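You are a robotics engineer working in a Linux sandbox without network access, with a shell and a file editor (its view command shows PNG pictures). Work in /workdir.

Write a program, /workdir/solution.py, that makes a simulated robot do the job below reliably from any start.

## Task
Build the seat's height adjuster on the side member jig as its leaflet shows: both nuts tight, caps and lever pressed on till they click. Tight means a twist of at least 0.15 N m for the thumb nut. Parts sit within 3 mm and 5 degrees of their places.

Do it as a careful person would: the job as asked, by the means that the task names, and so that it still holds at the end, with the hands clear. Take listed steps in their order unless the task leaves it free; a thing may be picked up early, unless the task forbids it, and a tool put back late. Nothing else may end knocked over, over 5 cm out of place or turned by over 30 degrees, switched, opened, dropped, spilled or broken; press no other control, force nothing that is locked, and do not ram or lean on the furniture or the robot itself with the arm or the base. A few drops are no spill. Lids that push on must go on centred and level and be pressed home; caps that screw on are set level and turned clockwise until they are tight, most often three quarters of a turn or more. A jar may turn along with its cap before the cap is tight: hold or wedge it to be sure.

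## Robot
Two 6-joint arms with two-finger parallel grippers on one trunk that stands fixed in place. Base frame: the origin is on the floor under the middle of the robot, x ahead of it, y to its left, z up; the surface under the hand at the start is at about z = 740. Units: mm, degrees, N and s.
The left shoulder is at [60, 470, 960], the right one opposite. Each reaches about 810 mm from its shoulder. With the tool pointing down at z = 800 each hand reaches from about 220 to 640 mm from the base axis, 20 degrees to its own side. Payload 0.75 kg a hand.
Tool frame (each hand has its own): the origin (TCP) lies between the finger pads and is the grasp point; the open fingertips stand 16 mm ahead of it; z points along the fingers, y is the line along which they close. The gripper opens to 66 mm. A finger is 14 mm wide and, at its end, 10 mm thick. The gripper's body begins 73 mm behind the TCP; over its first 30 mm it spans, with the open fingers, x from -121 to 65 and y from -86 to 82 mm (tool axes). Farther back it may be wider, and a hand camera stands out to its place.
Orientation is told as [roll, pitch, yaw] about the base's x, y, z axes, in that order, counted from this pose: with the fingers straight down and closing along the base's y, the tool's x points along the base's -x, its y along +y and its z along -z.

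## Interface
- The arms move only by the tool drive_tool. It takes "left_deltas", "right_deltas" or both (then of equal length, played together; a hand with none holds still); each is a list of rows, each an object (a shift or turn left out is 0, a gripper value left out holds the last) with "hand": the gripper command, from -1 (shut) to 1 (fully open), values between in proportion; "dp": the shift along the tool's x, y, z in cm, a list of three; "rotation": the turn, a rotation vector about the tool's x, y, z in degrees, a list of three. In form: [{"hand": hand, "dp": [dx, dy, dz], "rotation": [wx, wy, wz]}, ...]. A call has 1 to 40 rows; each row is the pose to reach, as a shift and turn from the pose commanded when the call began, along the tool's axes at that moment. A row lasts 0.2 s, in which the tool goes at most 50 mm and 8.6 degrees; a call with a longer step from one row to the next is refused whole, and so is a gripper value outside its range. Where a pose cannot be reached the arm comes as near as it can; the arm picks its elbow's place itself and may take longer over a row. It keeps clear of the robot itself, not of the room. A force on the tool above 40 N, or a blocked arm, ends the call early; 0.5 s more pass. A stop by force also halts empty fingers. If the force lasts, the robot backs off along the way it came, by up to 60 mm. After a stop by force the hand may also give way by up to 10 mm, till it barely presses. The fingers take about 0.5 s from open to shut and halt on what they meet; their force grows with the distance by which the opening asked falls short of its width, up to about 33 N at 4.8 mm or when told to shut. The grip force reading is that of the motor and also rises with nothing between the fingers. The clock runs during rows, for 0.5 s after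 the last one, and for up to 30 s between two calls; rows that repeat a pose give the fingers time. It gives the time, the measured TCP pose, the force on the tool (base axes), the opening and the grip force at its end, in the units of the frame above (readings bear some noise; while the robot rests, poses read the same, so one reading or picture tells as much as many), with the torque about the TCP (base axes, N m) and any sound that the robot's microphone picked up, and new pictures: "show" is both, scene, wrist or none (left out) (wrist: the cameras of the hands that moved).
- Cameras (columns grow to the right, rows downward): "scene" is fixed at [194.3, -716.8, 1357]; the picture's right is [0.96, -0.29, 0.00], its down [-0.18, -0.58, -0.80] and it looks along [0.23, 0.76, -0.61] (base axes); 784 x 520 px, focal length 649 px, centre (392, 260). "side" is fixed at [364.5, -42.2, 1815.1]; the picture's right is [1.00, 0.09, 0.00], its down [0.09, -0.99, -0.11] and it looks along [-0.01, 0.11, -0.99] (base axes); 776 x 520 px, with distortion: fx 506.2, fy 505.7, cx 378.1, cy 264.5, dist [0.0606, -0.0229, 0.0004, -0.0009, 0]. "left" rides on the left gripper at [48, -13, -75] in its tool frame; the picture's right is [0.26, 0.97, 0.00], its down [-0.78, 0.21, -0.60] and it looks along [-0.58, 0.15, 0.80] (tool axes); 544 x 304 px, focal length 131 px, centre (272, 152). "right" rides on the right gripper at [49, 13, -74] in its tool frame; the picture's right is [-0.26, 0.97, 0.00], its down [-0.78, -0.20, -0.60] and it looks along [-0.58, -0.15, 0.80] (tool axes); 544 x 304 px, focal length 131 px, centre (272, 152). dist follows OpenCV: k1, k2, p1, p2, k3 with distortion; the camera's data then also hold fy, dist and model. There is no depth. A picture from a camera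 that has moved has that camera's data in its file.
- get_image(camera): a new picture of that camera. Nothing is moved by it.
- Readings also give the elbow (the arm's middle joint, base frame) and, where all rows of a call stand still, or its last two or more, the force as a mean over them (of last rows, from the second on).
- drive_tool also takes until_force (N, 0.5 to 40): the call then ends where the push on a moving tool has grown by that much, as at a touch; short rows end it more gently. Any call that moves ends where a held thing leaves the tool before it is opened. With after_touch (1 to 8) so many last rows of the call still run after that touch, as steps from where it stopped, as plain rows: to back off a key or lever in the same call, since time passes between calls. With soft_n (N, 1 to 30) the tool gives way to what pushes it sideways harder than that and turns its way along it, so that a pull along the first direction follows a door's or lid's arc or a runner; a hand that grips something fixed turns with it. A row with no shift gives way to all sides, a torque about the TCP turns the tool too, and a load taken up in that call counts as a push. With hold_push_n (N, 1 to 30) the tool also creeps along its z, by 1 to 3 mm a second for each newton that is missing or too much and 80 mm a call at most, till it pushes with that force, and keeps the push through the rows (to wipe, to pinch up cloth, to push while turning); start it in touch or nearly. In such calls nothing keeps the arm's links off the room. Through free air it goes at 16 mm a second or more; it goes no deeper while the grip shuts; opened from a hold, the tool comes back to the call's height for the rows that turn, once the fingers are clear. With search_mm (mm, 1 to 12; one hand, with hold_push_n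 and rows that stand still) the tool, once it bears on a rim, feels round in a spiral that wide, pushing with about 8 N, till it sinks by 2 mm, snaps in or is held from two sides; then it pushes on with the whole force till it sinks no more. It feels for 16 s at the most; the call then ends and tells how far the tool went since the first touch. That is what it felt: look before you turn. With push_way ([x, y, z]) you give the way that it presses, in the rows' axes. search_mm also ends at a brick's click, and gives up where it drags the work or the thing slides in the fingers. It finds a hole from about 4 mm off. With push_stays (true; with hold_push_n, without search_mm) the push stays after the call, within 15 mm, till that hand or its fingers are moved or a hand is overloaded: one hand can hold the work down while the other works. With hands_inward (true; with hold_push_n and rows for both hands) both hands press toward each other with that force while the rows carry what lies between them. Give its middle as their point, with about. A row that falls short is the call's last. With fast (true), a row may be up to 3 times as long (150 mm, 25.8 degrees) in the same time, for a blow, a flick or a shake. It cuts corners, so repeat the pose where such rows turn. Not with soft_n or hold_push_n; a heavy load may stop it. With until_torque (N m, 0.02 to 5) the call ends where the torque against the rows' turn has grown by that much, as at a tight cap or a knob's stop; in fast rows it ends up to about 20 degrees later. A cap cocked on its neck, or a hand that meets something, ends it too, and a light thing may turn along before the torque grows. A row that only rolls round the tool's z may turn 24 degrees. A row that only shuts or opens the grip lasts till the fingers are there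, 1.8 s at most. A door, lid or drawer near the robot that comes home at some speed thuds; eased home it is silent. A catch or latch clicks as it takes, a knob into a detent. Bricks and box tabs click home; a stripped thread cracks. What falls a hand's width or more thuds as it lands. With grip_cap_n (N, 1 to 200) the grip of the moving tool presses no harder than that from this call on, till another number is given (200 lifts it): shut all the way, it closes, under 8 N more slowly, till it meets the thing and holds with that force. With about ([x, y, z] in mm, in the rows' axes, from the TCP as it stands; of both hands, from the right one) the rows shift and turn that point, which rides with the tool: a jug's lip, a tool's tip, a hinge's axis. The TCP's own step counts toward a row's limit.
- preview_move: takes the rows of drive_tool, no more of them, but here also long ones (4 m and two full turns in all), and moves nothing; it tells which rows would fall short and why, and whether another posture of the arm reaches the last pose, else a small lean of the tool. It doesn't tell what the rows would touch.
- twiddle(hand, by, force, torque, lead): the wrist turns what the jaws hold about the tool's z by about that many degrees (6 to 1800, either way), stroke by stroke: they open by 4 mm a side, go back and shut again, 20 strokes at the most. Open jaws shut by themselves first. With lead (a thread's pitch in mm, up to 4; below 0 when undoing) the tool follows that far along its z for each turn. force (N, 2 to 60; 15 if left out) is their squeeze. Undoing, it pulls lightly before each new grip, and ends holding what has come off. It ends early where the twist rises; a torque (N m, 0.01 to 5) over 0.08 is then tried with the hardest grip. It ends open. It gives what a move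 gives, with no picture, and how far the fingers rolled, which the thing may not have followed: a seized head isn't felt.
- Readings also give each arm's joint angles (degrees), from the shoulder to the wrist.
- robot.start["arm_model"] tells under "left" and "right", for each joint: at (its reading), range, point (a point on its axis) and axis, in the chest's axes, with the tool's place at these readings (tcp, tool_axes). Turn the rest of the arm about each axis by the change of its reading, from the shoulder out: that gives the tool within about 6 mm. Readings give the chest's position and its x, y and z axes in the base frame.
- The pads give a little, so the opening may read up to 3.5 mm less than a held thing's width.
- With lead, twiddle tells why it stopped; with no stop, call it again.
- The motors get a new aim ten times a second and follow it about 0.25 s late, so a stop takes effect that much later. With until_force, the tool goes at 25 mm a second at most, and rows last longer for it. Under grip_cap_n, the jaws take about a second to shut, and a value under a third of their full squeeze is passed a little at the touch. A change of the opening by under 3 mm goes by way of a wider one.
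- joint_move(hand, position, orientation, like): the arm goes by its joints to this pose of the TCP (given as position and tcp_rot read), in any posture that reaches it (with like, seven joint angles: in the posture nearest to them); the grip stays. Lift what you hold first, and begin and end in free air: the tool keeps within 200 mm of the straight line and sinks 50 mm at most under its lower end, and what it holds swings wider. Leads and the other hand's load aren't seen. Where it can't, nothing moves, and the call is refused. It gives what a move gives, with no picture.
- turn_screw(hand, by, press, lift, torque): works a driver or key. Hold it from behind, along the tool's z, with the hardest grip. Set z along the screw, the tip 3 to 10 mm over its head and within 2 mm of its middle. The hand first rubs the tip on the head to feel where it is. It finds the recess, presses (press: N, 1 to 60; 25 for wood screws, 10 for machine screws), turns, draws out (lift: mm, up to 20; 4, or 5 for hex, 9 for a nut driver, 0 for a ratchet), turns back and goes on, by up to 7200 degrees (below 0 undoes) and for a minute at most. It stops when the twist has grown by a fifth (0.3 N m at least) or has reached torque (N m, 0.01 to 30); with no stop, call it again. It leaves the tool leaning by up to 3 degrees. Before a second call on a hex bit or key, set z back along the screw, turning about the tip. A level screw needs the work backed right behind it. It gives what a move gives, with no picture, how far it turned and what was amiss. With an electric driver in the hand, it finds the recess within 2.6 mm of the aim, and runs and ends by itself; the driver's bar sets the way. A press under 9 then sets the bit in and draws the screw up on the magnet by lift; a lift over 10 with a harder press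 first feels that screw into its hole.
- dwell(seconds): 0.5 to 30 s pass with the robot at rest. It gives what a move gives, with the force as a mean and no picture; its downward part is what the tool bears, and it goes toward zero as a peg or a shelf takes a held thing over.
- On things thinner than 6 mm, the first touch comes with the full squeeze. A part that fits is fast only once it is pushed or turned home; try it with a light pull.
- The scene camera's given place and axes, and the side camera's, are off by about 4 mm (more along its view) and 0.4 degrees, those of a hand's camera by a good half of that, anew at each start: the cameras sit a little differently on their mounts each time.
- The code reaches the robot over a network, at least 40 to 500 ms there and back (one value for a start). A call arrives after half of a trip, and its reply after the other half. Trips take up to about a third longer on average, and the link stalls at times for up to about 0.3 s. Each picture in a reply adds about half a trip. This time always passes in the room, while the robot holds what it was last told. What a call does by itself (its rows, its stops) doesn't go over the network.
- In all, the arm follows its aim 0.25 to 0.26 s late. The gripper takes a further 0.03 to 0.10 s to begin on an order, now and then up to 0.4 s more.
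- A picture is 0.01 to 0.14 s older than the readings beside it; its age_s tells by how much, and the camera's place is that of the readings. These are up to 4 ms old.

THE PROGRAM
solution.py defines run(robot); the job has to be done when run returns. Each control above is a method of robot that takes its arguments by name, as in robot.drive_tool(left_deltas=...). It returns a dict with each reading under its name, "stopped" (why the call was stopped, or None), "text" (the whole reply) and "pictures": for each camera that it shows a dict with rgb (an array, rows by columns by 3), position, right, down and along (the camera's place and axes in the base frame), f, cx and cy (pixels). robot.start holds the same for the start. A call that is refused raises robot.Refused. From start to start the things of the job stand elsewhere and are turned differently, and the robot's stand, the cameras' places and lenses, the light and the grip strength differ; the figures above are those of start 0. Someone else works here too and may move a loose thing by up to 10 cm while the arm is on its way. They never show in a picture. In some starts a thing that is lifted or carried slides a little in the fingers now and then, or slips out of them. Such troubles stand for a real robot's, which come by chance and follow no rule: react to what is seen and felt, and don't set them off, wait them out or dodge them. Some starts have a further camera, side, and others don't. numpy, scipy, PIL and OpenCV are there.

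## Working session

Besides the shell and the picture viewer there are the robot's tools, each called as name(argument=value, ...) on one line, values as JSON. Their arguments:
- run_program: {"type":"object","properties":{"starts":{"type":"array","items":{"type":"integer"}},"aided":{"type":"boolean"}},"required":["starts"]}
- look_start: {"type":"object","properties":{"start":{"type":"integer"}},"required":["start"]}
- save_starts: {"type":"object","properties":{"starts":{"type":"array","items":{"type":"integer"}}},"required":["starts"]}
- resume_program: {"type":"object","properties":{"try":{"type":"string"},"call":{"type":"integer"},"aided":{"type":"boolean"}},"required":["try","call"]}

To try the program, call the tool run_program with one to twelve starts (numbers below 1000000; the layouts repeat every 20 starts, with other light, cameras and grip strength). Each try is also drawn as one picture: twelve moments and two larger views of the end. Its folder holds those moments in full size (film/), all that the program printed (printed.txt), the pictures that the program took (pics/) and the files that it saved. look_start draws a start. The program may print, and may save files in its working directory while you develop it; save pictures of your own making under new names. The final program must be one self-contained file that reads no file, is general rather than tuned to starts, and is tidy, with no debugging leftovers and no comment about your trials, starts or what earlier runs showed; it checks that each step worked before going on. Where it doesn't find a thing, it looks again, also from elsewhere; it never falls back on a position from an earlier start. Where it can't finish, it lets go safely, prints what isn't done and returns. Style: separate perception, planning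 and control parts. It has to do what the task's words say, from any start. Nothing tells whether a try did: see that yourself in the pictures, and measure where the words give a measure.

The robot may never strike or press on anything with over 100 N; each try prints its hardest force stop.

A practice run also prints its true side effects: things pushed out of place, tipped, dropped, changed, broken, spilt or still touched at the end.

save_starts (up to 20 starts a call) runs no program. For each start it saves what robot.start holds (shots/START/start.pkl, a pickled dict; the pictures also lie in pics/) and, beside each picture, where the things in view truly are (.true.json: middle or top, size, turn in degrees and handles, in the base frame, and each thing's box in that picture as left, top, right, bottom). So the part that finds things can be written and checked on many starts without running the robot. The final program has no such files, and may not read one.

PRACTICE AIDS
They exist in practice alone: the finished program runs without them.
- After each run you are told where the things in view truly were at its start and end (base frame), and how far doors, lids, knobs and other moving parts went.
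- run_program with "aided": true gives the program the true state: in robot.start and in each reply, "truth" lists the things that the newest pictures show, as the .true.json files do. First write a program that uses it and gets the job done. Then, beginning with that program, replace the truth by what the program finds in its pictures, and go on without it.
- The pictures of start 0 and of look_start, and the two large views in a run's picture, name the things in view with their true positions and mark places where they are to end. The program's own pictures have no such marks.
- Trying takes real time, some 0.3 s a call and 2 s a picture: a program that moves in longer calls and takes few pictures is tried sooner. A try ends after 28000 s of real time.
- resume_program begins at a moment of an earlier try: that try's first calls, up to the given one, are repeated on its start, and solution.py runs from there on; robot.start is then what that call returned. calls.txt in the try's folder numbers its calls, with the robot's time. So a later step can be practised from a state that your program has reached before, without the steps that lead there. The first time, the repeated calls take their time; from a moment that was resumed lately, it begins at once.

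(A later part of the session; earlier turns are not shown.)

```bash
cd /workdir && cat src/s4_plan.py
```

```text
# ======================================================================================
# Planning
# ======================================================================================

LONGEST_SPAN = 601.5
TRAVEL_Z = 832.0


def hand_pose(x, y, z, yaw=0.0, tilt=0.0):
    """The tool pointing down, turned by yaw, with its fingers tilted away from its camera."""
    return pose((x, y, z), turn((0, 0, yaw)) @ turn((0, -tilt, 0)) @ TOOL_DOWN)


def within_reach(kinematics, tool, span=LONGEST_SPAN):
    """The pose, drawn toward the shoulder at its height as far as needed."""
    wrist = kinematics.wrist(tool)
    excess = np.hypot(*wrist[:2]) - np.sqrt(span ** 2 - wrist[2] ** 2)
    return pose(np.r_[-max(0, excess) * unit(wrist[:2]), 0]) @ tool


def sweep(kinematics, start, goal, pace):
    """Joints from one posture to another; the wrist goes straight and a load stays level."""
    first, last = kinematics.tool(start), kinematics.tool(goal)
    change = last[:3, :3] @ first[:3, :3].T
    rough = (goal - start) @ (1, 0, 0, 0, 0, -1)
    spin = rough + wrapped(np.arctan2(change[1, 0] - change[0, 1], change[0, 0] + change[1, 1]) - rough)
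    rest = twist_between(level_pose(0, 0, 0, spin) @ first, last)[3:]
    turning = max(abs(goal - start)[3:].max(), abs(spin) + np.linalg.norm(rest))
    effort = max(np.linalg.norm(last[:3, 3] - first[:3, 3]) / pace, turning / (6 * DEG))
    count = int(1.5 + 1.2 * effort)
    path = []
    for time in np.arange(1, count) / count:
        share = time - 0.5 * np.sin(2 * np.pi * time) / (2 * np.pi)
        axes = turn((0, 0, share * spin)) @ first[:3, :3] @ turn(share * rest)
        wrist = (1 - share) * kinematics.wrist(first) + share * kinematics.wrist(last)
        path.append(kinematics.joints(
            pose(kinematics.shoulder + wrist + kinematics.hand * axes[:, 2], axes)))
    return path + [goal]


def strain(calibration, side, tools):
    """How awkward poses are for an arm; infinite where it can't take them."""
    joints = np.moveaxis(calibration.readings(side, tools), -1, 0) / DEG
    _, shoulder, elbow, forearm, pitch, roll = joints
    possible = ((shoulder < 79.5) & (elbow > 19) & (elbow < 145) & (abs(forearm) < 70)
                & (pitch > 28) & (pitch < 118) & (abs(roll) < 155))
    span = calibration.kinematics[side].longest_span * np.cos(elbow * DEG / 2)
    cost = ((np.maximum(span - 535, 0) / 28) ** 2 + (np.maximum(span - 585, 0) / 5) ** 2
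            + (forearm / 60) ** 2 + (roll / 200) ** 2)
    return np.where(possible, cost, np.inf)


def hand_points(gap):
    """Points on the fingers' ends at an opening, and on the rest of the hand, in the tool's frame."""
    def fingers(*sections):
        return [(x, sign * (gap / 2 + y), z) for z, back, front, thickness in sections
                for x in np.linspace(back, front, 3) for y in (0, thickness / 2, thickness)
                for sign in (1, -1)]

    ends = fingers((FINGERTIP_Z, -2, 8, 3), (13, -5, 9, 7), (6, -7, 11, 10), (-3, -10, 13, 13))
    body = fingers((-11, -12, 14, 16), (-20, -15, 16, 18), (-38, -22, 28, 42))
    body += [(x, y, -71) for x in (-27, 25) for y in np.linspace(-86, 86, 7)]
    body += [(x, y, -73) for x in (-121, -95, -60, 45, 65) for y in (-32, 0, 32)]
    return np.array(ends), np.array(body)


class Terrain:
    """How high things stand above the table, for keeping the hand clear of them.

    What was never seen as table is taken to rise away from the robot as the leaflet does.
    """
    PAD_TOP, SLOPE, SLIVER = 4.5, 2.0, 10.0
    STAND_EDGE, STAND_TOP = 188.0, 100.0
    HEADROOM, LOWEST_WAY = 13.0, 24.0

    def __init__(self, scene, without=None):
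        self.scene = scene
        self.table, pad = scene.ground(scene.loose)
        self.heights = np.where(pad & ~self.table, self.PAD_TOP, 0).astype(np.float32)
        for shape, at in scene.things(without):
            own = shape.height_at(scene.local(at))
            self.heights = np.maximum(self.heights, (own + at[2, 3] - TABLE_Z) * (own > 0))
        known = self.table | (self.heights > 0)
        known = cv2.morphologyEx(known.astype(np.uint8), cv2.MORPH_CLOSE, np.ones((5, 5))) > 0
        columns = np.arange(known.shape[1])
        last_known = np.maximum.accumulate(np.where(known, columns, -1), axis=1)
        depth = (columns - last_known) * (last_known >= 0) * scene.CELL
        self.heights = np.maximum(self.heights, self.SLOPE * depth * (depth > self.SLIVER))
        self.heights[scene.places[..., 0] < self.STAND_EDGE] = self.STAND_TOP
        self.grown = {margin: self.dilated(self.heights, margin) for margin in (2, 6, 16)}

    def dilated(self, heights, margin):
        size = 2 * round(margin / self.scene.CELL) + 1
        return cv2.dilate(heights.astype(np.float32),
                          cv2.getStructuringElement(cv2.MORPH_ELLIPSE, (size, size)))

    def at(self, grid, points):
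        cells = np.round((points[..., :2] - self.scene.places[0, 0]) / self.scene.CELL).astype(int)
        return grid[cells[..., 1].clip(0, grid.shape[0] - 1), cells[..., 0].clip(0, grid.shape[1] - 1)]

    def crowding(self, tools, gap):
        """A cost for coming near things with the hand; infinite where it would touch them."""
        cost = 0.0
        for points, margins in zip(hand_points(gap), ((2, 6), (6, 16))):
            places = points @ np.swapaxes(tools[..., :3, :3], -1, -2) + tools[..., None, :3, 3]
            for margin, price in zip(margins, (np.inf, 1.5)):
                room = places[..., 2] - TABLE_Z - self.at(self.grown[margin], places)
                cost = cost + np.where(room.min(-1) < 0, price, 0)
        return cost

    def props_up(self, part):
        """Whether a part that lies below the pins touches something on which it may lean."""
        foot, rim = part.pose[2, 3] - TABLE_Z, carry(part.pose, part.kind.shape.points)
        return foot < PIN_TOP and self.at(self.grown[2], rim).max() > foot + 3

    def leaves_room(self, shape, at):
        """Whether nothing stands above the foot of a shape, or close beside it."""
        return self.at(self.grown[6], carry(at, shape.points)).max() < at[2, 3] - TABLE_Z + 0.5

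    def route(self, tools, points, hand):
        """Lifts a way until these points of the tool clear everything; gives its corners.

        Between corners the wrist goes straight, a hand's length behind the tool.
        """
        places = points @ np.swapaxes(tools[:, :3, :3], 1, 2) + tools[:, None, :3, 3]
        floor = np.clip(self.at(self.grown[16], places) + self.HEADROOM, self.LOWEST_WAY, None)
        lifts = (TABLE_Z + floor - places[..., 2]).max(1).clip(0, 110)
        gone = np.r_[0, np.linalg.norm(np.diff(places[..., :2], axis=0), axis=2).mean(1).cumsum()]
        heights = (tools[:, 2, 3] + lifts - 0.7 * abs(gone[:, None] - gone)).max(1)
        corners, wrists = [0], heights - hand * tools[:, 2, 2]
        for last in range(2, len(tools)):
            ends, stretch = [corners[-1], last], slice(corners[-1], last)
            excess = np.interp(gone[stretch], gone[ends], wrists[ends]) - wrists[stretch]
            if excess.min() < -2 or excess.max() > 10:
                corners.append(last - 1)
        return [raised(tools[k], heights[k] - tools[k, 2, 3]) for k in corners + [-1]]

    def resting_places(self, kind):
        """Poses between the arms at which a part can be put down: on the table or on the jig."""
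        shape = kind.shape
        grid = np.mgrid[-140:140:4, -140:140:4].reshape(2, -1).T
        footprint = np.c_[grid, 0 * grid[:, 0]][shape.height_at(grid) > 0]
        spots = np.mgrid[250:560:15, -270:271:15].reshape(2, -1).T
        ledges = [(x, y, 0) for x in (-65, 0, 15, 30, 45, 60) for y in range(-105, 125, 15)]
        ledges = carry(self.scene.calibration.jig, ledges)[:, :2]
        edge = self.dilated(~self.table & (self.heights == 0), 30) > 0
        places = []
        for yaw in np.arange(0, kind.period or 0.1, 15 * DEG):
            at = level_pose(0, 0, 0, yaw) @ level_pose(*-shape.middle, 0)
            under = carry(at, footprint)[:, :2] + spots[:, None]
            free = (self.at(self.grown[16], under) == 0).all(1) & ~self.at(edge, under).any(1)
            places += [level_pose(*spot, TABLE_Z) @ at for spot in spots[free]]
            under = carry(at, footprint)[:, :2] + ledges[:, None]
            borne = (abs(self.at(self.heights, under) - MEMBER_TOP) < 0.5).mean(1)
            free = self.at(self.grown[6], under).max(1) < MEMBER_TOP + 0.5
            places += [level_pose(*spot, TABLE_Z + MEMBER_TOP) @ at
                       for spot in ledges[free & (borne > (0.8 if kind.period else 0.99))]]
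        return np.array(places).reshape(-1, 4, 4)


@dataclass
class Leg:
    """One pick and place. The hand's pose is given in the part's frame at either end."""
    cost: float
    side: str = ""
    width: float = 0.0
    picking: np.ndarray = None
    placing: np.ndarray = None
    spin: np.ndarray = None     # how the part is turned on its target
    rest: np.ndarray = None     # where it is put down for another grasp, if it must be
    sliding: bool = False       # whether it is slid there
    origin: np.ndarray = None   # where it lay
    becomes: Kind = None        # for a toppled part: how it will lie
    tip: np.ndarray = field(default_factory=pose)   # and how it is tipped up for that


def cheapest(*legs):
    return min(legs, key=lambda leg: leg.cost, default=Leg(np.inf))


class Planner:
    """Chooses how to take one part to its seat, by way of a resting place if need be."""
    TILTS = np.array([0, 3, 6, 9, 12, 15, 18, 24, 30, 35, 40, 44, -8, -16, -24]) * DEG
    FARTHEST_BACK = -31 * DEG
    AWKWARD_TILT, AWKWARD_ROLLING = 16 * DEG, 9 * DEG
    PICK_PLAY, PLACE_PLAY = 15.0, 8.0       # a cramped pick makes do with the smaller
    SLIDING, REGRASP, CRAMPED, SPARE, ROUNDABOUT = 2.0, 5.0, 12.0, 25.0, 30.0

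    def __init__(self, scene, part, grips=None, failures=0):
        """After failures the prices are shuffled, so that other grasps get their turn."""
        self.scene, self.calibration, self.part = scene, scene.calibration, part
        self.terrain, kind = Terrain(scene, part), part.kind
        tilts = np.r_[self.TILTS, self.FARTHEST_BACK] if kind.righted else self.TILTS
        grasps = [(*grip, tilt, grip in kind.spares)
                  for grip in grips or kind.grips + kind.spares for tilt in tilts]
        x, y, heights, yaws, self.widths, tilts, spare = np.transpose(grasps)
        self.hands = np.array([self.hand(*grasp) for grasp in zip(x, y, heights, yaws * DEG, tilts)])
        self.prices = ((tilts / self.AWKWARD_TILT) ** 2 + 0.1 * heights + self.SPARE * spare
                       + 0.04 * np.hypot(x - kind.balance[0], y - kind.balance[1])
                       + np.random.default_rng(failures).random(len(grasps)) * max(0, failures - 1))
        self.rolling_prices = (tilts / self.AWKWARD_ROLLING) ** 2 * (kind is NUT)
        self.seat_prices = np.minimum(self.rolling_prices, self.REGRASP)
        self.drop = max(0, 1 - heights.min())
        self.spins = self.ways = kind.spins
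        self.way_prices = np.zeros(len(self.spins))
        if kind.large and part.pose[2, 3] > TABLE_Z + 3:
            rolls = np.array([0, 4, -4, 8, -8, 12, -12])
            self.ways = np.array([pose(axes=turn((roll * DEG, 0, 0))) for roll in rolls])
            self.way_prices = abs(rolls) * 0.5

    @staticmethod
    def hand(x, y, height, yaw, tilt):
        """The hand that pinches at x, y with the lower corner of its fingertips at that height."""
        pinch = 1.0 + 3.0 * max(tilt, 0) / (30 * DEG)
        dip = max((7.8 - pinch) * np.sin(tilt), (-1.8 - pinch) * np.sin(tilt))
        return hand_pose(x, y, height + dip, yaw, tilt) @ pose((-pinch, 0, -FINGERTIP_Z))

    def costs(self, side, at, ways, rise, play=None):
        """The cost of each grasp, taken each way round, at poses of the part.

        With the fingers' play given, nearness to other things is counted too.
        """
        tools = at[..., None, None, :, :] @ ways[:, None] @ self.hands
        cost = np.maximum(strain(self.calibration, side, tools),
                          strain(self.calibration, side, raised(tools, rise))) + self.prices / 2
        for width in set(self.widths) if play else ():
            chosen = np.isfinite(cost) & (self.widths == width)
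            cost[chosen] += np.min([self.terrain.crowding(tools[chosen], min(width + each, 66))
                                    + self.CRAMPED * (each < play)
                                    for each in {play, self.PLACE_PLAY}], axis=0)
        return cost

    def leg(self, start, ways, way_prices, goal, rise, end_prices=0.0):
        legs = []
        for side in SIDES:
            picks = self.costs(side, start, ways, 15, self.PICK_PLAY) + way_prices[:, None]
            places = self.costs(side, goal, self.spins, rise, self.PLACE_PLAY)
            totals = picks.min(0) + places.min(0) + end_prices
            best = totals.argmin()
            hand = self.hands[best]
            legs.append(Leg(totals[best], side, self.widths[best],
                            ways[picks[:, best].argmin()] @ hand, hand,
                            self.spins[places[:, best].argmin()]))
        return cheapest(*legs)

    def level_leg(self, start, goal, rise, end_prices=0.0):
        return self.leg(start, self.spins, np.zeros(len(self.spins)), goal, rise, end_prices)

    def in_place(self):
        """The best grasp for a part that is to stay where it is."""
        return self.level_leg(self.part.pose, self.part.pose, 15, self.rolling_prices)

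    def lifting(self, start, goal, rise):
        """The next leg through the air, toward a goal that is entered from `rise` above it."""
        best = self.leg(start, self.ways, self.way_prices, goal, rise, self.seat_prices)
        if best.cost > self.REGRASP + 1:
            best = cheapest(best, self.by_resting_place(start, goal, rise, best.cost))
        return best

    def first_leg(self, goal, rise):
        """The next leg toward a goal; a part that lies far off may first be slid nearer."""
        part = self.part
        best = self.lifting(part.pose, goal, rise)
        moved_on_pad = part.pose[2, 3] > TABLE_Z + 5 and self.scene.pad.any()
        for slide in () if moved_on_pad or part.pose[2, 2] < 0.998 else part.kind.slides:
            rest = part.pose @ slide
            if self.terrain.leaves_room(part.kind.shape, rest):
                leg = Planner(self.scene, part, part.kind.tugs).level_leg(part.pose, rest, 15)
                leg.cost = leg.cost / 2 + self.SLIDING + self.lifting(rest, goal, rise).cost
                best = cheapest(best, replace(leg, rest=rest, sliding=True))
        return best

    def nearest_rest(self, leg, tool):
        """Ends a leg at an easy resting place near a pose of the tool, else at its origin.

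        A part that is to lie on its side is laid so that the hand can right it from there.
        """
        kind = leg.becomes or self.part.kind
        rests = self.terrain.resting_places(kind)
        if self.part.kind.righted:
            rests = rests[rests[:, 2, 3] == TABLE_Z]
        hand = leg.tip @ leg.placing
        hands = [raised(hand, max(0, 1 - carry(hand, hand_points(leg.width)[0])[:, 2].min()))]
        if kind.righted:
            hands.append(self.hand(*kind.grips[0][:3], np.pi, self.TILTS.max()))
        tools = rests[:, None, None] @ kind.spins[:, None] @ np.array(hands)
        costs = (strain(self.calibration, leg.side, raised(tools, 15)).sum(-1)
                 + np.linalg.norm(tools[..., 0, :3, 3] - tool[:3, 3], axis=-1) / 100
                 + np.linalg.norm(tools[..., 0, :3, :3] - tool[:3, :3], axis=(-2, -1)))
        for index in np.argsort(costs, axis=None)[:3000]:
            rest, spin = np.unravel_index(index, costs.shape)
            if np.isfinite(costs[rest, spin]) and not np.any(self.terrain.crowding(
                    tools[rest, spin], leg.width + self.PLACE_PLAY)):
                leg.rest, leg.spin = rests[rest], kind.spins[spin]
                return
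        leg.rest, leg.spin = leg.origin, leg.picking @ inverse(leg.placing)

    def righting(self):
        """The leg that tips a toppled part back, far enough for it to fall the rest of the way.

        The hand leans one way to grip it and the other way to set it down. Where it cannot lean
        far enough, the part is only laid better.
        """
        kind, legs = self.part.kind, []
        leans = np.arctan2(-self.hands[:, 0, 2], -self.hands[:, 2, 2])
        angles = leans + np.where(self.hands[:, 0, 0] > 0, -self.FARTHEST_BACK, self.TILTS.max())
        left = abs(kind.tipping - angles)
        enough = (left < 30 * DEG) & (abs(self.hands[:, 1, 1]) > 0.9)
        for side in SIDES:
            picks = self.costs(side, self.part.pose, self.ways, 15, self.PICK_PLAY)
            picks += np.where(enough, left / (2 * DEG), 25)
            way, best = np.unravel_index(picks.argmin(), picks.shape)
            leg = Leg(picks[way, best], side, self.widths[best], self.ways[way] @ self.hands[best],
                      self.hands[best])
            if enough[best]:
                middle = kind.righted.shape.top / 2 + 7.5 * np.sin(left[best])
                leg.tip = (pose((0, 0, middle), turn((0, -angles[best], 0)))
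                           @ pose((0, 0, -kind.shape.top / 2)))
                leg.becomes = kind.righted
            self.nearest_rest(leg, self.part.pose @ leg.picking)
            legs += [leg] * (leg.rest is not None)
        return cheapest(*legs)

    def by_resting_place(self, start, goal, rise, limit):
        """The leg to the best place for a new grasp, which may be the first of two such places."""
        rests = self.terrain.resting_places(self.part.kind)
        picks, places, holds = [], [], []
        for side in SIDES:
            picks.append(self.costs(side, start, self.ways, 15, self.PICK_PLAY))
            places.append(self.costs(side, goal, self.spins, rise, self.PLACE_PLAY) + self.seat_prices)
            holds.append(np.vstack([self.costs(side, batch, self.spins, 15).min(1)
                                    for batch in np.array_split(rests, 1 + len(rests) // 500)]))
        holds = np.hstack(holds)
        there = (holds + (np.hstack(picks) + self.way_prices[:, None]).min(0)).min(1)
        onward = (holds + np.hstack(places).min(0)).min(1)
        roundabout = (holds + (holds + onward[:, None]).min(0, initial=np.inf)).min(1) + self.ROUNDABOUT
        moves = np.linalg.norm((rests - start) @ (30, 0, 0, 1), axis=1)
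        detours = self.REGRASP + np.where(moves > 8, moves / 400, np.inf)
        best, bounds = Leg(np.inf), there + np.minimum(onward, roundabout) + detours
        for index in np.argsort(bounds)[:200]:
            if bounds[index] >= min(limit, best.cost):
                break
            rest = rests[index]
            leg = self.leg(start, self.ways, self.way_prices, raised(rest, self.drop), 15)
            after = self.level_leg(rest, goal, rise, self.seat_prices)
            if np.isinf(after.cost):
                after = self.level_leg(rest, rest, 15, roundabout[index])
            cramped = self.terrain.crowding(rest @ after.picking, after.width + self.PICK_PLAY)
            leg.cost, leg.rest = leg.cost + after.cost + 2 * cramped + detours[index], rest
            best = cheapest(best, leg)
        return best
```

```bash
cd /workdir && cat src/s5_control.py src/s6_survey.py
```

```text
# ======================================================================================
# Control
# ======================================================================================

class Rig:
    """The robot, its latest readings and what is known of its errors."""

    def __init__(self, robot):
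        self.robot, self.reply, self.clicked = robot, robot.start, False
        kinematics = {side: Kinematics(robot.start, side) for side in SIDES}
        self.calibration = Calibration(robot.start, kinematics)
        self.arms = {side: Arm(self, side, kinematics[side]) for side in SIDES}
        self.active = self.arms[SIDES[0]]

    def call(self, control, **arguments):
        try:
            self.reply = getattr(self.robot, control)(**arguments)
        except self.robot.Refused as refusal:
            raise Trouble(f"{control} was refused: {refusal}") from refusal
        self.listen(self.reply)
        return self.reply

    def picture(self, side):
        reply = self.robot.get_image(camera=side)
        self.listen(reply)
        return reply["pictures"][side]

    def listen(self, reply):
        sounds = str(reply.get("heard", ""))
        self.clicked = "snap" in sounds or "click" in sounds or self.clicked and "pop" not in sounds

    def use(self, side):
        """Gives one arm the room over the table."""
        for arm in self.arms.values():
            if arm.side != side and not arm.parked:
                arm.park()
        self.active = self.arms[side]
        self.active.parked = False
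        return self.active


class Arm:
    """Moves one soft arm.

    Friction lets a joint rest anywhere in a band round its aim, so an aim lies ahead of its
    goal by half that band. `command` is the pose last commanded, or None where the robot has
    changed it.
    """
    ROW_SHIFT, ROW_TURN, ROW_ROLL, MOST_ROWS = 45.0, 8 * DEG, 22 * DEG, 40
    GENTLE, FIRM = 9, 200

    def __init__(self, rig, side, kinematics):
        self.rig, self.side, self.kinematics = rig, side, kinematics
        self.calibration = rig.calibration
        self.sign = 1 if side == "left" else -1
        self.command, self.opening, self.parked = None, 66, False
        self.lens = carry(inverse(read_pose(rig.reply, side)), rig.reply["pictures"][side]["position"])

    # ---- readings

    @property
    def joints(self):
        return self.kinematics.joints(read_pose(self.rig.reply, self.side))

    @property
    def tool(self):
        return self.calibration.tool(self.side, self.joints)

    @property
    def gap(self):
        return self.rig.reply[self.side + "_finger_gap"]

    @property
    def holding(self):
        return self.gap > 3 and self.opening == 0

    @property
    def force(self):
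        return np.array(self.rig.reply[self.side + "_wrist_force"])

    @property
    def twist(self):
        """The torque against a clockwise roll of the tool, in N m."""
        return -self.tool[:3, 2] @ self.rig.reply[self.side + "_ft_torque"]

    def look(self):
        """A view taken with the arm at rest."""
        for _ in range(4):
            picture = self.rig.picture(self.side)
            lens = carry(read_pose(self.rig.reply, self.side), self.lens)
            note('   drift', np.linalg.norm(picture["position"] - lens))
            if np.linalg.norm(picture["position"] - lens) < 1:
                break
            self.rig.call("dwell", seconds=0.6)
        view = View(picture, self.side, self.joints, self.gap)
        mount = self.calibration.mount(self.side)
        view.cover_fingers(mount)
        view.camera = self.tool @ mount
        return view

    # ---- friction

    def aim(self, joints, lean):
        """The aim under which the arm rests at these joints, leaning from -1 to 1 in each band."""
        load = self.kinematics.leverage(joints)[0]
        droop = np.array([0, 0.2 - 1.65 * load, -0.35, 0, 0, 0])
        band = np.array([0.16, 0.45 + 0.75 * load, 0.4, 0.12, 0.16, 0.19])
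        return joints + (droop + lean * band) * DEG

    @property
    def lean(self):
        if self.command is None:
            return np.zeros(6)
        middle = self.aim(self.joints, 0)
        return (self.kinematics.joints(self.command) - middle) / (self.aim(self.joints, 1) - middle)

    # ---- commands

    def row(self, twist=np.zeros(6), gap=None):
        row = {"dp": (twist[:3] / 10).tolist(), "rotation": (twist[3:] / DEG).tolist()}
        if gap is not None:
            row["hand"], self.opening = float(np.clip(gap / 33 - 1, -1, 1)), gap
        return row

    def drive(self, rows, **options):
        reply = self.rig.call("drive_tool", **{self.side + "_deltas": rows}, **options)
        if reply["stopped"] or "hold_push_n" in options or "out of reach" in reply["text"]:
            self.command = None
        return reply

    def send(self, aims, gap=None, **options):
        """Plays a list of joint aims; tells why it was stopped, if it was."""
        known = self.command is not None
        before = self.command if known else self.kinematics.tool(self.aim(self.joints, 0))
        poses, last = [], before
        for aim in aims:
            step = twist_between(last, self.kinematics.tool(aim))
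            count = int(1 + max(np.linalg.norm(step[:3]) / self.ROW_SHIFT,
                                np.linalg.norm(step[3:]) / self.ROW_TURN))
            poses += [twisted(last, step * (k + 1) / count) for k in range(count)]
            last = poses[-1]
        for first in range(0, len(poses), self.MOST_ROWS):
            batch = poses[first:first + self.MOST_ROWS]
            rows = [self.row(twist_between(before, at), gap) for at in batch]
            stopped = self.drive(rows, **options)["stopped"]
            if stopped:
                return stopped
            before = batch[-1]
        self.command = last if known and self.command is not None else None
        return None

    def only_let_go(self, stopped):
        """Whether a stop says no more than that open fingers have parted from a thing."""
        return bool(stopped) and self.opening > 0 and "left the tool" in stopped

    def check(self, stopped):
        if stopped:
            raise Trouble(f"the {self.side} arm was stopped: {stopped}")

    def set_command(self, aim):
        """Commands a near aim outright, which is more exact than rows and makes it known again."""
        tool = self.kinematics.tool(aim)
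        angles = Rotation.from_matrix(tool[:3, :3] @ TOOL_DOWN).as_euler("xyz", degrees=True)
        try:
            reply = self.rig.call("joint_move", hand=self.side, position=tool[:3, 3].tolist(),
                                  orientation=angles.tolist(),
                                  like=list(self.rig.reply[self.side + "_joint angles"]))
        except Trouble:
            return self.send([aim])
        self.command = None if reply["stopped"] else tool
        return reply["stopped"]

    def aims_along(self, path):
        aims, lean, last = [], self.lean.clip(-1, 1), self.joints
        for joints in path:
            lean = np.clip(lean + (joints - last) / (0.1 * DEG), -1, 1)
            aims.append(self.aim(joints, lean))
            last = joints
        return aims + aims[-1:]

    def posture(self, tool):
        """The readings for a true pose, or for one nearer by, so that the elbow stays bent."""
        joints = self.calibration.readings(self.side, within_reach(self.kinematics, tool, 605))
        return self.kinematics.joints(within_reach(self.kinematics, self.kinematics.tool(joints)))

    def move(self, *tools, gap=None, pace=36.0):
        """Goes through these true poses in free air, easing in and out of each."""
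        for _ in range(2):
            path = [self.joints]
            for tool in tools:
                path += sweep(self.kinematics, path[-1], self.posture(tool), pace)
            aims = self.aims_along(path[1:])
            stopped = self.send(aims, gap)
            if not self.only_let_go(stopped):
                break
        self.check(stopped)
        if self.command is None:
            self.set_command(aims[-1])

    def way_to(self, tool):
        """The true poses that a move to this one passes, close together."""
        path = [self.joints] + sweep(self.kinematics, self.joints, self.posture(tool), 10)
        return np.array([self.calibration.tool(self.side, joints) for joints in path])

    @staticmethod
    def aloft(tool):
        """The pose at the height at which an empty hand travels."""
        tips = carry(tool, (3, 0, FINGERTIP_Z))[2]
        return raised(tool, max(0, TRAVEL_Z - tips))

    def park(self):
        self.move(self.aloft(self.tool), hand_pose(350, 480 * self.sign, 950))
        self.parked = True

    def approach(self, tool, points, across, along, rise=7.0):
        """Comes down to a pose, again if need be, until these points of the tool are close enough."""
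        offset = np.zeros(3)
        for attempt in range(10):
            goal = pose(offset) @ tool
            for step in (raised(goal, rise), goal):
                self.check(self.set_command(self.aims_along([self.posture(step)])[0]))
            misses = carry(tool, points) - carry(self.tool, points)
            miss, slack = misses.mean(0), 1 + 0.02 * attempt * (attempt + 3)
            note('   approach', attempt, miss, np.linalg.norm(misses[:, :2], axis=1).max())
            if (np.linalg.norm(misses[:, :2], axis=1).max() < across * slack
                    and abs(miss[2]) < along * slack):
                return
            if miss[2] < -rise:
                break
            offset = np.clip(offset + miss / min(attempt + 2.5, 4), -6, 6)
        raise Trouble(f"the {self.side} hand did not get to its place")

    def lower(self, depth):
        """Goes on straight down; a joint that is under way keeps the lead of its aim."""
        start, lean = self.joints, self.lean
        step = self.calibration.readings(self.side, raised(self.tool, -depth)) - start
        way = np.sign(step) * (abs(step) > 0.1 * DEG)
        lean = np.where(way == 0, lean, way * np.clip(way * lean, 0.7, 1.5))
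        if depth < 12:
            self.set_command(self.aim(start + step, lean))
        else:
            shares = np.linspace(0, 1, 2 + int(depth / 4))[1:]
            self.send([self.aim(start + share * step, lean) for share in (*shares, 1)])

    def push(self, force, rows=3, **options):
        """Presses straight down for a while."""
        way = (self.tool[2, :3] * -1).tolist()
        return self.drive([self.row()] * rows, hold_push_n=force, push_way=way, **options)

    def open(self, gap):
        self.drive([self.row(gap=gap)])

    def grip(self, force=FIRM):
        self.drive([self.row(gap=0)], grip_cap_n=force)

    def hold(self, tool):
        """Aims at a near pose, whatever its roll, for the arm to creep to while its wrist rolls.

        Half the friction is gone then.
        """
        joints = self.joints
        goal = np.r_[self.calibration.readings(self.side, tool)[:5], joints[5]]
        aim = self.aim(goal, 0.5 * np.clip((goal - joints) / (0.15 * DEG), -1, 1))
        if self.command is None:
            self.set_command(aim)
        else:
            self.check(self.send([aim]))

    def roll_to(self, angle):
        """Turns the last joint alone."""
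        for _ in range(2):
            way = np.eye(6)[5] * (angle - self.joints[5])
            shares = np.linspace(0, 1, 2 + int(abs(way[5]) / self.ROW_ROLL))[1:]
            if self.command is not None:
                self.command = twisted(self.command, way)
            stopped = self.drive([self.row(way * share) for share in shares])["stopped"]
            if not self.only_let_go(stopped):
                break
        self.check(stopped)


class Surveyor:
    """Takes the hand cameras round to calibrate the arms and to find the parts."""
    JIG_VIEWS = ((10, 60, 900, -20, 0), (-30, -20, 870, -75, 0), (-10, 40, 860, -50, 20),
                 (20, 60, 850, 50, 0))
    TABLE_VIEWS = ((330, 90, 930, 0), (330, 300, 930, 0), (530, 300, 940, 0), (520, 110, 930, 12))

    def __init__(self, rig, scene):
        self.rig, self.scene, self.calibration = rig, scene, rig.calibration

    def sight_jig(self, view, first=False):
        """Adds what a view shows of the jig to the calibration."""
        expected, covariance = self.calibration.expect(view.side, view.joints)
        if first:
            fit = first_jig_fit(view, expected, covariance)
        else:
            into = inverse(view.camera)
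            others = [(shape, into @ at) for shape, at in self.scene.things()[1:]]
            fit = view.fit(JIG, expected, covariance, (8, 6, 4, 3, 2, 1.5), others)
        good = fit.agreement > 0.7 and fit.seen > 100
        if good:
            self.calibration.add(view.side, view.joints, fit)
            view.camera = (self.calibration.tool(view.side, view.joints)
                           @ self.calibration.mount(view.side))
        return good

    def sight_fingers(self, view):
        expected, covariance = self.calibration.expect(view.side)
        fingers = Fingers(view.gap)
        fits = [view.fit(fingers, expected, covariance, (6, 4, 3, 2, 1.5),
                         first=twisted(expected, np.array([x, y, 0, 0, 0, 0.0])))
                for x in (0, -3, 3) for y in (0, -3, 3)]
        fit = max(fits, key=lambda each: each.agreement)
        if fit.agreement > 0.8:
            self.calibration.add(view.side, None, fit)
        return fit.agreement > 0.8

    def calibrate(self, arm):
        """Finds the jig with one arm and looks at it from several sides."""
        for x, y, z in ((420, 70, 950), (380, -30, 970), (400, 170, 970), (440, 20, 1000)):
            arm.move(hand_pose(x, y * arm.sign, z, 15 * DEG * arm.sign), gap=66)
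            view = arm.look()
            if self.sight_jig(view, first=True):
                break
        else:
            raise Trouble("the jig was not found")
        views = [view]
        for x, y, z, yaw, tilt in self.JIG_VIEWS:
            jig_x, jig_y, _ = self.calibration.jig[:3, 3]
            arm.move(hand_pose(jig_x + x, jig_y + y * arm.sign, z, yaw * DEG * arm.sign, tilt * DEG))
            views.append(arm.look())
            self.sight_jig(views[-1])
        if not sum(self.sight_fingers(view) for view in views[:3]):
            raise Trouble(f"the {arm.side} fingers were not recognised")
        return views

    def scan(self, arm, shift=(0, 0), yaw=0.0):
        """Looks over the arm's half of the table."""
        views, jig_y = [], self.calibration.jig[1, 3]
        for x, y, z, tilt in self.TABLE_VIEWS:
            arm.move(hand_pose(x + shift[0], jig_y + (y + shift[1]) * arm.sign, z,
                               yaw * arm.sign, tilt * DEG), gap=66)
            views.append(arm.look())
            if abs(y) < 200:
                self.sight_jig(views[-1])
        return views

    def search(self, kind, near):
        """Looks for one more part of a kind: round a place first, then all over the table."""
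        known = len(self.scene.loose_of(kind))

        def found(views, *readers):
            for reader in readers:
                for view in views:
                    reader(view)
                if len(self.scene.loose_of(kind)) > known:
                    return True
            return False

        def comb(view):
            self.scene.comb(kind, view)

        views, sides = [], sorted(SIDES, key=lambda side: np.linalg.norm(
            self.rig.arms[side].kinematics.shoulder - near))
        for x, y, yaw in ((-60, 0, 0), (-40, 70, -35), (-40, -70, 35), (40, 0, 0), (110, 0, 0)):
            arm = self.rig.use(sides[0])
            tool = hand_pose(np.clip(near[0] + x, 290, 560), near[1] + y, 870, yaw * DEG)
            arm.move(arm.aloft(arm.tool), tool, gap=66)
            views.append(arm.look())
            if found(views[-1:], self.scene.update):
                return
        if found(views, comb):
            return
        for shift, yaw in (((0, 0), 0), ((-40, 90), 40 * DEG), ((30, -60), -30 * DEG)):
            for side in sides:
                if found(self.scan(self.rig.use(side), shift, yaw), self.scene.update, comb):
                    return
        raise Hopeless(f"a {kind.name} is missing")

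    def survey(self):
        views = []
        for side in SIDES:
            arm = self.rig.use(side)
            views += self.calibrate(arm) + self.scan(arm)
        for view in views:
            view.camera = (self.calibration.tool(view.side, view.joints)
                           @ self.calibration.mount(view.side))
            self.scene.update(view)
```

```bash
cd /workdir && cat src/s7_hand.py
```

```text
@dataclass
class Load:
    """A part in a hand; `held` is its pose in the tool's frame."""
    arm: Arm
    part: Part
    leg: Leg
    held: np.ndarray
    pushed: bool = False    # against something, so that it may have slid up between the fingers

    @property
    def pose(self):
        return self.arm.tool @ self.held

    def height_over(self, goal):
        return self.pose[2, 3] - goal[2, 3]

    def tool_for(self, goal, height=0.0):
        return raised(goal, height) @ inverse(self.held)


class Handler:
    """Picks parts up and sets them down, watching them with the hand's camera."""
    SLIDES = [pose(PINCH + (x, 0, z), turn((0, angle * DEG, 0))) @ pose(-PINCH)
              for x in (0, -4, 4) for z in (0, -4, 4, 8) for angle in (0, -7, 7, -14, 14, -22, 22)]

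    def __init__(self, rig, scene):
        self.rig, self.scene, self.load = rig, scene, None

    def find(self, part, view):
        """Takes in a view from above; gives the part as it is known then."""
        self.scene.update(view)
        near = [each for each in self.scene.loose_of(part.kind)
                if np.linalg.norm((each.pose - part.pose)[:3, 3]) < 8]
        if not near:
            raise Trouble(f"the {part.kind.name} is not where it was")
        return self.recognise(near[0], view, part.kind, part.pose, FROM_ABOVE)

    def recognise(self, part, view, kind, before, postures):
        """Refits a part, and makes sure that it lies the way for which its grasp was planned."""
        if (part := self.scene.refit(part, view, postures)) is None:
            raise Trouble(f"the {kind.name} is not where it was")
        turned = wrapped(yaw_of(part.pose) - yaw_of(before))
        if kind.period:
            part.turn_by(level_pose(0, 0, 0, -kind.period * round(turned / kind.period)))
        ahead, _, upright = (part.pose * before)[:3, :3].sum(0)
        if part.kind is not kind or (kind.period and (ahead < 0.95 or upright < 0.994)):
            raise Trouble(f"the {kind.name} does not lie as it seemed to")
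        return part

    def confirm(self, part, view):
        if not self.scene.track(part, view):
            self.scene.loose.remove(part)
            raise Trouble(f"the {part.kind.name} is not where it was")

    @staticmethod
    def opening_for(part, leg, terrain):
        """The widest opening for which there is room round a part."""
        for play, rise in ((Planner.PICK_PLAY, 1.5), (Planner.PLACE_PLAY, 3)):
            opening = min(66, leg.width + play)
            if np.isfinite(terrain.crowding(raised(part.pose @ leg.picking, rise), opening - 2)):
                return opening
        raise Trouble(f"something has come in the way of the {part.kind.name}")

    def pick(self, part, leg):
        """Grips a part."""
        arm, hand = self.rig.use(leg.side), leg.picking
        tool = part.pose @ hand
        overhead = pose(-30 * unit(tool[:3, 0] * (1, 1, 0))) @ tool
        arm.move(arm.aloft(arm.tool), arm.aloft(overhead), gap=66)
        part = self.find(part, arm.look())
        terrain = Terrain(self.scene, part)
        opening = self.opening_for(part, leg, terrain)
        askew = part.kind is NUT and part.agreement < 0.8 and terrain.props_up(part)
        hover = raised(part.pose @ hand, part.kind.shape.top - carry(hand, PINCH)[2] + 8)
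        arm.move(arm.aloft(hover), raised(hover, 12), hover, gap=opening)
        if part.kind in FROM_ASLANT:
            part = self.recognise(part, arm.look(), part.kind, part.pose, FROM_ASLANT)
        else:
            self.confirm(part, arm.look())
        tool = part.pose @ hand
        arm.approach(raised(tool, 4.5 * (part.kind is BUSH)), [PINCH], 1.5, 1.1)
        if part.kind is BUSH:       # half shut, the fingertips find their depth on its flange
            note('bush at', (carry(arm.tool, PINCH) - carry(tool, PINCH)))
            arm.open(leg.width + 4.5)
            note('half shut', (carry(arm.tool, PINCH) - carry(tool, PINCH)), arm.gap)
            arm.lower(max(0.5, (arm.tool - tool)[2, 3] + 1.2))
            note('flange', (carry(arm.tool, PINCH) - carry(part.pose @ hand, PINCH)), arm.gap, arm.force)
        arm.grip(arm.FIRM if part.kind.period else arm.GENTLE)
        if arm.gap > leg.width + 1:
            arm.grip()
        if abs(arm.gap + 1.2 - leg.width) > 3.5:
            raise Trouble(f"the fingers missed the {part.kind.name}")
        closing = arm.tool[:3, 1]
        miss = (carry(arm.tool, PINCH) - carry(part.pose @ hand, PINCH)) @ closing
        part.pose = pose(miss * closing * (1, 1, 0)) @ part.pose
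        leg.origin = part.pose
        part.turn_by(hand @ inverse(leg.placing))
        part.loosen((0.6, 0.6, 0.2), 1.5)
        self.confirm(part, arm.look())
        self.scene.vacate(part)
        self.load = Load(arm, part, leg, inverse(arm.tool) @ part.pose)
        if askew:
            raise Trouble(f"the {part.kind.name} seems to lie askew")
        return self.load

    def watch(self, load):
        """Sees how a part lies in the hand, where it may have slid; gives the view."""
        view, part, before = load.arm.look(), load.part, load.part.agreement
        part.pose = load.pose
        part.loosen(0.3, 1.5)
        if not self.scene.track(part, view) or part.agreement < before - 0.15:
            highest = np.inf if load.pushed else load.pose[2, 3] + 1.5
            guesses = [load.arm.tool @ slide @ load.held for slide in self.SLIDES]
            best = self.scene.best_fit(part.kind, [at for at in guesses if at[2, 3] < highest],
                                       view, 1.5, 3)
            note('SLID?', before, part.agreement, best.agreement, twist_between(load.pose, best.pose) / (1, 1, 1, DEG, DEG, DEG))
            if best.agreement > max(part.agreement + 0.12, 0.5) and best.pose[2, 3] < highest:
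                part.pose, part.doubt, part.agreement = best.pose, best.doubt, best.agreement
            elif part.agreement < 0.35:
                raise Trouble(f"the {part.kind.name} is not seen in the hand")
        load.held = inverse(load.arm.tool) @ part.pose
        return view

    def carry_over(self, load, hover):
        """Takes the load to a pose of the tool, no higher than is needed."""
        arm, kind = load.arm, load.part.kind
        underside = carry(load.held, kind.shape.points * (1, 1, 0) - (0, 0, kind.sag))
        points = np.vstack([underside, *hand_points(arm.gap)])
        way = arm.way_to(raised(hover, 8))
        corners = Terrain(self.scene).route(way, points, arm.kinematics.hand)
        note('route', *[np.round(carry(each, PINCH) - (0, 0, TABLE_Z)) for each in corners])
        arm.move(corners[0], *corners, hover, pace=26)

    def let_go(self, load):
        load.arm.open(min(66, load.leg.width + Planner.PLACE_PLAY))
        self.load = None

    @staticmethod
    def withdraw(arm, part):
        arm.move(raised(arm.tool, part.kind.shape.top + 12), pace=15)

    def leave(self, load):
        """Lets go of the load at its resting place, and notes that it lies there."""
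        leg = load.leg
        place, kind = load.pose @ inverse(leg.tip), leg.becomes or load.part.kind
        self.let_go(load)
        part = Part(kind, level_pose(*place[:2, 3], leg.rest[2, 3], yaw_of(place) * (kind.period > 0)))
        part.loosen((2, 2, 0.6), (0.1, 0.1, 3))
        self.scene.loose.append(part)
        self.withdraw(load.arm, part)

    def slide(self, load):
        """Draws the load along its support, taking no more than the weight off it."""
        load.arm.move(load.tool_for(load.leg.rest, 1), pace=6)
        note('slid', twist_between(load.leg.rest, load.pose) / (1, 1, 1, DEG, DEG, DEG), load.arm.force)
        self.leave(load)

    def put_down(self, load):
        """Sets the load on its resting place, or lets it go just above if the fingers reach lower."""
        arm, leg = load.arm, load.leg
        goal = leg.rest @ leg.spin @ leg.tip
        tips = carry(load.tool_for(goal), hand_points(arm.gap)[0])[:, 2].min()
        goal = raised(goal, max(0, leg.rest[2, 3] + 1 - tips))
        self.carry_over(load, load.tool_for(goal, 12))
        with suppress(Trouble):
            self.watch(load)
        arm.move(load.tool_for(goal, 3), pace=8)
        arm.lower(load.height_over(goal) + 1)
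        self.leave(load)

    def free_hand(self, seat):
        """Empties and lifts the hand after trouble: a part stays on its seat, or is put down."""
        arm, load, self.load = self.rig.active, self.load, None
        if (load and arm.holding and not load.leg.sliding
                and not seat.takes(load.pose, self.rig.calibration.jig, play=9)):
            Planner(self.scene, load.part).nearest_rest(load.leg, arm.tool)
            self.put_down(load)
            return
        if arm.opening < arm.gap + 5:
            arm.open(min(66, arm.gap + 9))
        arm.move(raised(arm.tool, 25), arm.aloft(raised(arm.tool, 25)), pace=15)


class Fitter:
    """Mounts a part on one seat, and checks that it sits right and holds."""
    LEAD, STROKE, TIGHT, STEEPEST = 1.25, 150 * DEG, 0.21, 17 * DEG
    FEELERS = ((0, 0), (0, 0), (1.1, 0), (-1.1, 0), (0, 1.1), (0, -1.1), (0, 0), (2, 0), (-2, 0))

    def __init__(self, handler, seat):
        self.handler, self.rig, self.scene, self.seat = handler, handler.rig, handler.scene, seat
        self.rig.clicked, self.tight, self.turn_left = False, False, None
        self.stroke, self.visited = self.STROKE, False
        self.place = self.rig.calibration.jig @ seat.pose

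    @property
    def fast(self):
        return self.rig.clicked if self.seat.pressed else self.tight or self.seat.kind is not NUT

    def holds(self, at):
        return self.seat.takes(at, self.rig.calibration.jig)

    # ---- with the part in the hand

    def line_up(self, load, height, tolerance, aside=(0, 0)):
        """Brings the load's holes just over their pins, or a little aside; gives its goal as seen."""
        self.place = self.scene.jig_as_seen(self.handler.watch(load), load.part) @ self.seat.pose
        spin, period = yaw_of(inverse(self.place) @ load.pose), self.seat.kind.period
        goal = self.place @ level_pose(0, 0, 0, period * round(spin / period) if period else spin)
        note('miss', twist_between(goal, load.pose) / (1, 1, 1, DEG, DEG, DEG), 'held', load.held[:3, 3])
        tool = load.tool_for(goal, height + 2.5)
        load.arm.approach(pose(tool[:3, :2] @ aside * (1, 1, 0)) @ tool,
                          carry(load.held, self.seat.kind.holes), tolerance, 1.8)
        note('entry', (load.pose - goal)[:3, 3])
        return goal

    def sink(self, load, goal, height, enough):
        """Lowers the load toward a height over its goal; tells whether it got low enough."""
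        for _ in range(2):
            if load.height_over(goal) > enough and not self.rig.clicked:
                load.arm.lower(load.height_over(goal) - height)
                load.pushed = True
        return self.rig.clicked or load.height_over(goal) <= enough

    def thread(self, load):
        """Lowers a part over its pins until it rests; feels round for them if it lands on top."""
        arm, seat, jammed = load.arm, self.seat, False
        entered = max(seat.entry - 2.5, (seat.entry + seat.rest) / 2)
        if not self.holds(load.pose):
            self.handler.carry_over(load, load.tool_for(self.place @ load.leg.spin, seat.clear + 9))
            if seat.clear > seat.entry:
                self.line_up(load, seat.clear, 1.5)
        if not seat.kind.period:
            arm.grip()
        for aside in self.FEELERS:
            goal = self.line_up(load, seat.entry, 0.65, aside)
            on = self.sink(load, goal, max(seat.entry - 6, seat.rest - 1.5), entered)
            note('in', (load.pose - goal)[:3, 3], arm.force)
            if on and self.holds(load.pose):
                self.sink(load, goal, seat.rest - 1.5, seat.rest + 1.2)
                note('down', (load.pose - goal)[:3, 3], arm.force, self.rig.clicked)
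                down = load.height_over(goal) < seat.rest + 4
                if self.rig.clicked or not seat.pressed or jammed or down and self.holds(load.pose):
                    return
                jammed = True
            arm.move(raised(arm.tool, seat.entry + 6 - load.height_over(goal)), pace=7)
        arm.move(raised(arm.tool, seat.clear - seat.entry + 5), pace=7)
        raise Trouble(f"the {seat.name} would not go on")

    def press(self, arm, *forces):
        """Presses down harder and harder, until there is a click."""
        for force in forces:
            if not self.rig.clicked:
                arm.push(force)
                note('push', force, carry(arm.tool, PINCH) - self.place[:3, 3], arm.force, self.rig.clicked)

    def screw(self, load):
        """Runs a nut down its stud, stroke by stroke, until the fingers slip on it.

        A tilted hand pries at the nut except near the roll with which it came, so the last
        strokes are short ones about that roll, and all are shorter after an interruption.
        """
        arm, tool, firm = load.arm, load.arm.tool, 0
        level, slant = arm.joints[5], np.linalg.norm(tool[:2, 2])
        tool = pose(self.place[:3, 3] - carry(tool, (0, 0, FINGERTIP_Z - 5)) + (0, 0, 5)) @ tool
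        note('span', np.linalg.norm(arm.kinematics.wrist(tool)), 'level', level / DEG, 'slant', slant / DEG, 'left', self.turn_left / DEG)
        stroke, self.stroke = self.stroke, max(40 * DEG, 0.6 * self.stroke)
        if self.turn_left > 2 * stroke and level < self.STROKE:
            arm.roll_to(min(level + stroke, self.STROKE))
            self.turn_left -= arm.joints[5] - level
        for _ in range(40):
            half = np.clip(self.turn_left / 2, 30 * DEG, stroke)
            middle = np.clip(level, half - self.STROKE, self.STROKE - half)
            arm.hold(raised(tool, max(2 + (25 if half > 35 * DEG else 19) * slant, 4,
                                      4 + self.LEAD * self.turn_left / (2 * np.pi))))
            self.handler.let_go(load)
            arm.roll_to(middle - half)
            note('  return', half / DEG, carry(arm.tool, PINCH) - self.place[:3, 3], arm.force)
            arm.grip()
            twists, near_end = [], self.turn_left < 90 * DEG
            self.turn_left -= 2 * half
            for share in (-0.25, 0.15, 0.55, 0.9) if near_end else (1,):
                arm.roll_to(middle + share * half)
                twists.append(arm.twist)
                if abs(arm.gap + 1.5 - load.leg.width) > 4:
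                    raise Trouble("the fingers slid off the nut")
            note('  twists', np.array(twists), arm.force)
            firm += near_end and np.mean(twists) > 0.6 * self.TIGHT
            if firm > 3 or firm > 1 and max(twists) > self.TIGHT:
                self.tight = True
                return
        raise Trouble("the nut did not get tight")

    def start_nut(self, load):
        """Screws a nut on; a steeply tilted hand only starts it, and leaves it for a new grasp."""
        arm, per_mm = load.arm, 2 * np.pi / self.LEAD
        if self.holds(load.pose):
            if self.turn_left is None:
                self.turn_left = per_mm * max(0, load.height_over(self.place) - 1.5)
            arm.grip()
            arm.push(8)
            return self.screw(load)
        self.thread(load)
        self.turn_left = per_mm * (self.seat.rest - 0.3)
        if np.linalg.norm(arm.tool[:2, 2]) < self.STEEPEST:
            return self.screw(load)
        arm.roll_to(arm.joints[5] + 40 * DEG)
        self.turn_left -= 40 * DEG
        return None

    def fit(self, load):
        """Mounts a part that is in the hand, and draws the hand away."""
        self.visited = True
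        if self.seat.kind is NUT:
            self.start_nut(load)
        else:
            self.thread(load)
        if self.seat.pressed:
            self.press(load.arm, 10, 15)
        self.handler.let_go(load)
        self.handler.withdraw(load.arm, load.part)

    # ---- with the hand empty

    def look_at_seat(self, ahead):
        """Looks down at the seat from the arm's own side, with it so far ahead of the camera."""
        arm, (x, y, z) = self.rig.active, self.place[:3, 3]
        way = unit((self.place[:3, 3] - arm.kinematics.shoulder) * (1, 1, 0))
        tool = hand_pose(x, y, z + 45, np.arctan2(way[1], way[0]))
        arm.move(arm.aloft(arm.tool), arm.aloft(pose((48 - ahead) * way) @ tool), gap=66)
        return arm.look()

    def part_in(self, view, thorough):
        """The part as this view shows it on the seat, or None; and whether it sits right."""
        seat, kind = self.seat, self.seat.kind
        place = self.scene.jig_as_seen(view) @ seat.pose if thorough else self.place
        guesses = [place]
        if thorough:
            guesses += [raised(place, height) for height in np.arange(3, seat.clear + 1, 3)]
        if thorough and seat.kind.stored:
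            guesses += [raised(place, abs(lift) / 2) @ pose(axes=turn((0, lift / 100, 0)))
                        for lift in (-14, -7, 7, 14)]
        part = self.scene.best_fit(kind, guesses, view, (1, 1, 2), 2, favour=0.06)
        misses = carry(part.pose, kind.holes) - carry(place, kind.holes)
        turned = np.linalg.norm(twist_between(place, part.pose)[3:])
        note('SEATED', seat.name, thorough, part.agreement, *misses, turned / DEG, self.rig.reply['t'])
        if part.agreement < (0.6 if thorough else 0.45) or not self.holds(part.pose):
            return None, False
        return part, np.linalg.norm(misses, axis=1).max() < 3.2 and turned < 5 * DEG

    def inspect(self, trusted):
        """Gives the part on the seat, or None, and whether it sits right.

        The view from where the hand is will do if the fitting went well, though not for a
        link, either end of which may have caught on its collar.
        """
        if trusted and not self.seat.kind.stored:
            part, right = self.part_in(self.rig.active.look(), thorough=False)
            if right:
                return part, True
        findings = [self.part_in(self.look_at_seat(ahead), thorough=True) for ahead in (70, 20)]
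        findings = [(part, right) for part, right in findings if part]
        return min(findings, key=lambda finding: finding[1], default=(None, False))

    def press_home(self, part):
        """Presses on a part with the fingertips, right over its pin."""
        leg = Planner(self.scene, part, part.kind.pushes).in_place()
        if np.isinf(leg.cost):
            return
        arm, tool = self.rig.use(leg.side), part.pose @ leg.picking
        arm.move(arm.aloft(arm.tool), arm.aloft(raised(tool, 16)), raised(tool, 12), gap=leg.width)
        arm.approach(raised(tool, 5), [PINCH], 1.2, 1.5)
        arm.lower(5)
        self.press(arm, 12, 18, 24, 27)
        self.handler.withdraw(arm, part)

    def settle(self, trusted):
        """Tells whether the seat is filled for good; a part that is only on it counts as loose."""
        part, right = self.inspect(trusted)
        if part and self.seat.pressed and not self.fast:
            self.press_home(part)
            part, right = self.inspect(trusted=False)
        if right and self.fast:
            part.pose = self.rig.calibration.jig @ self.seat.pose
            self.scene.mounted.append(part)
            return True
        if part:
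            self.scene.loose.append(part)
        return False
```

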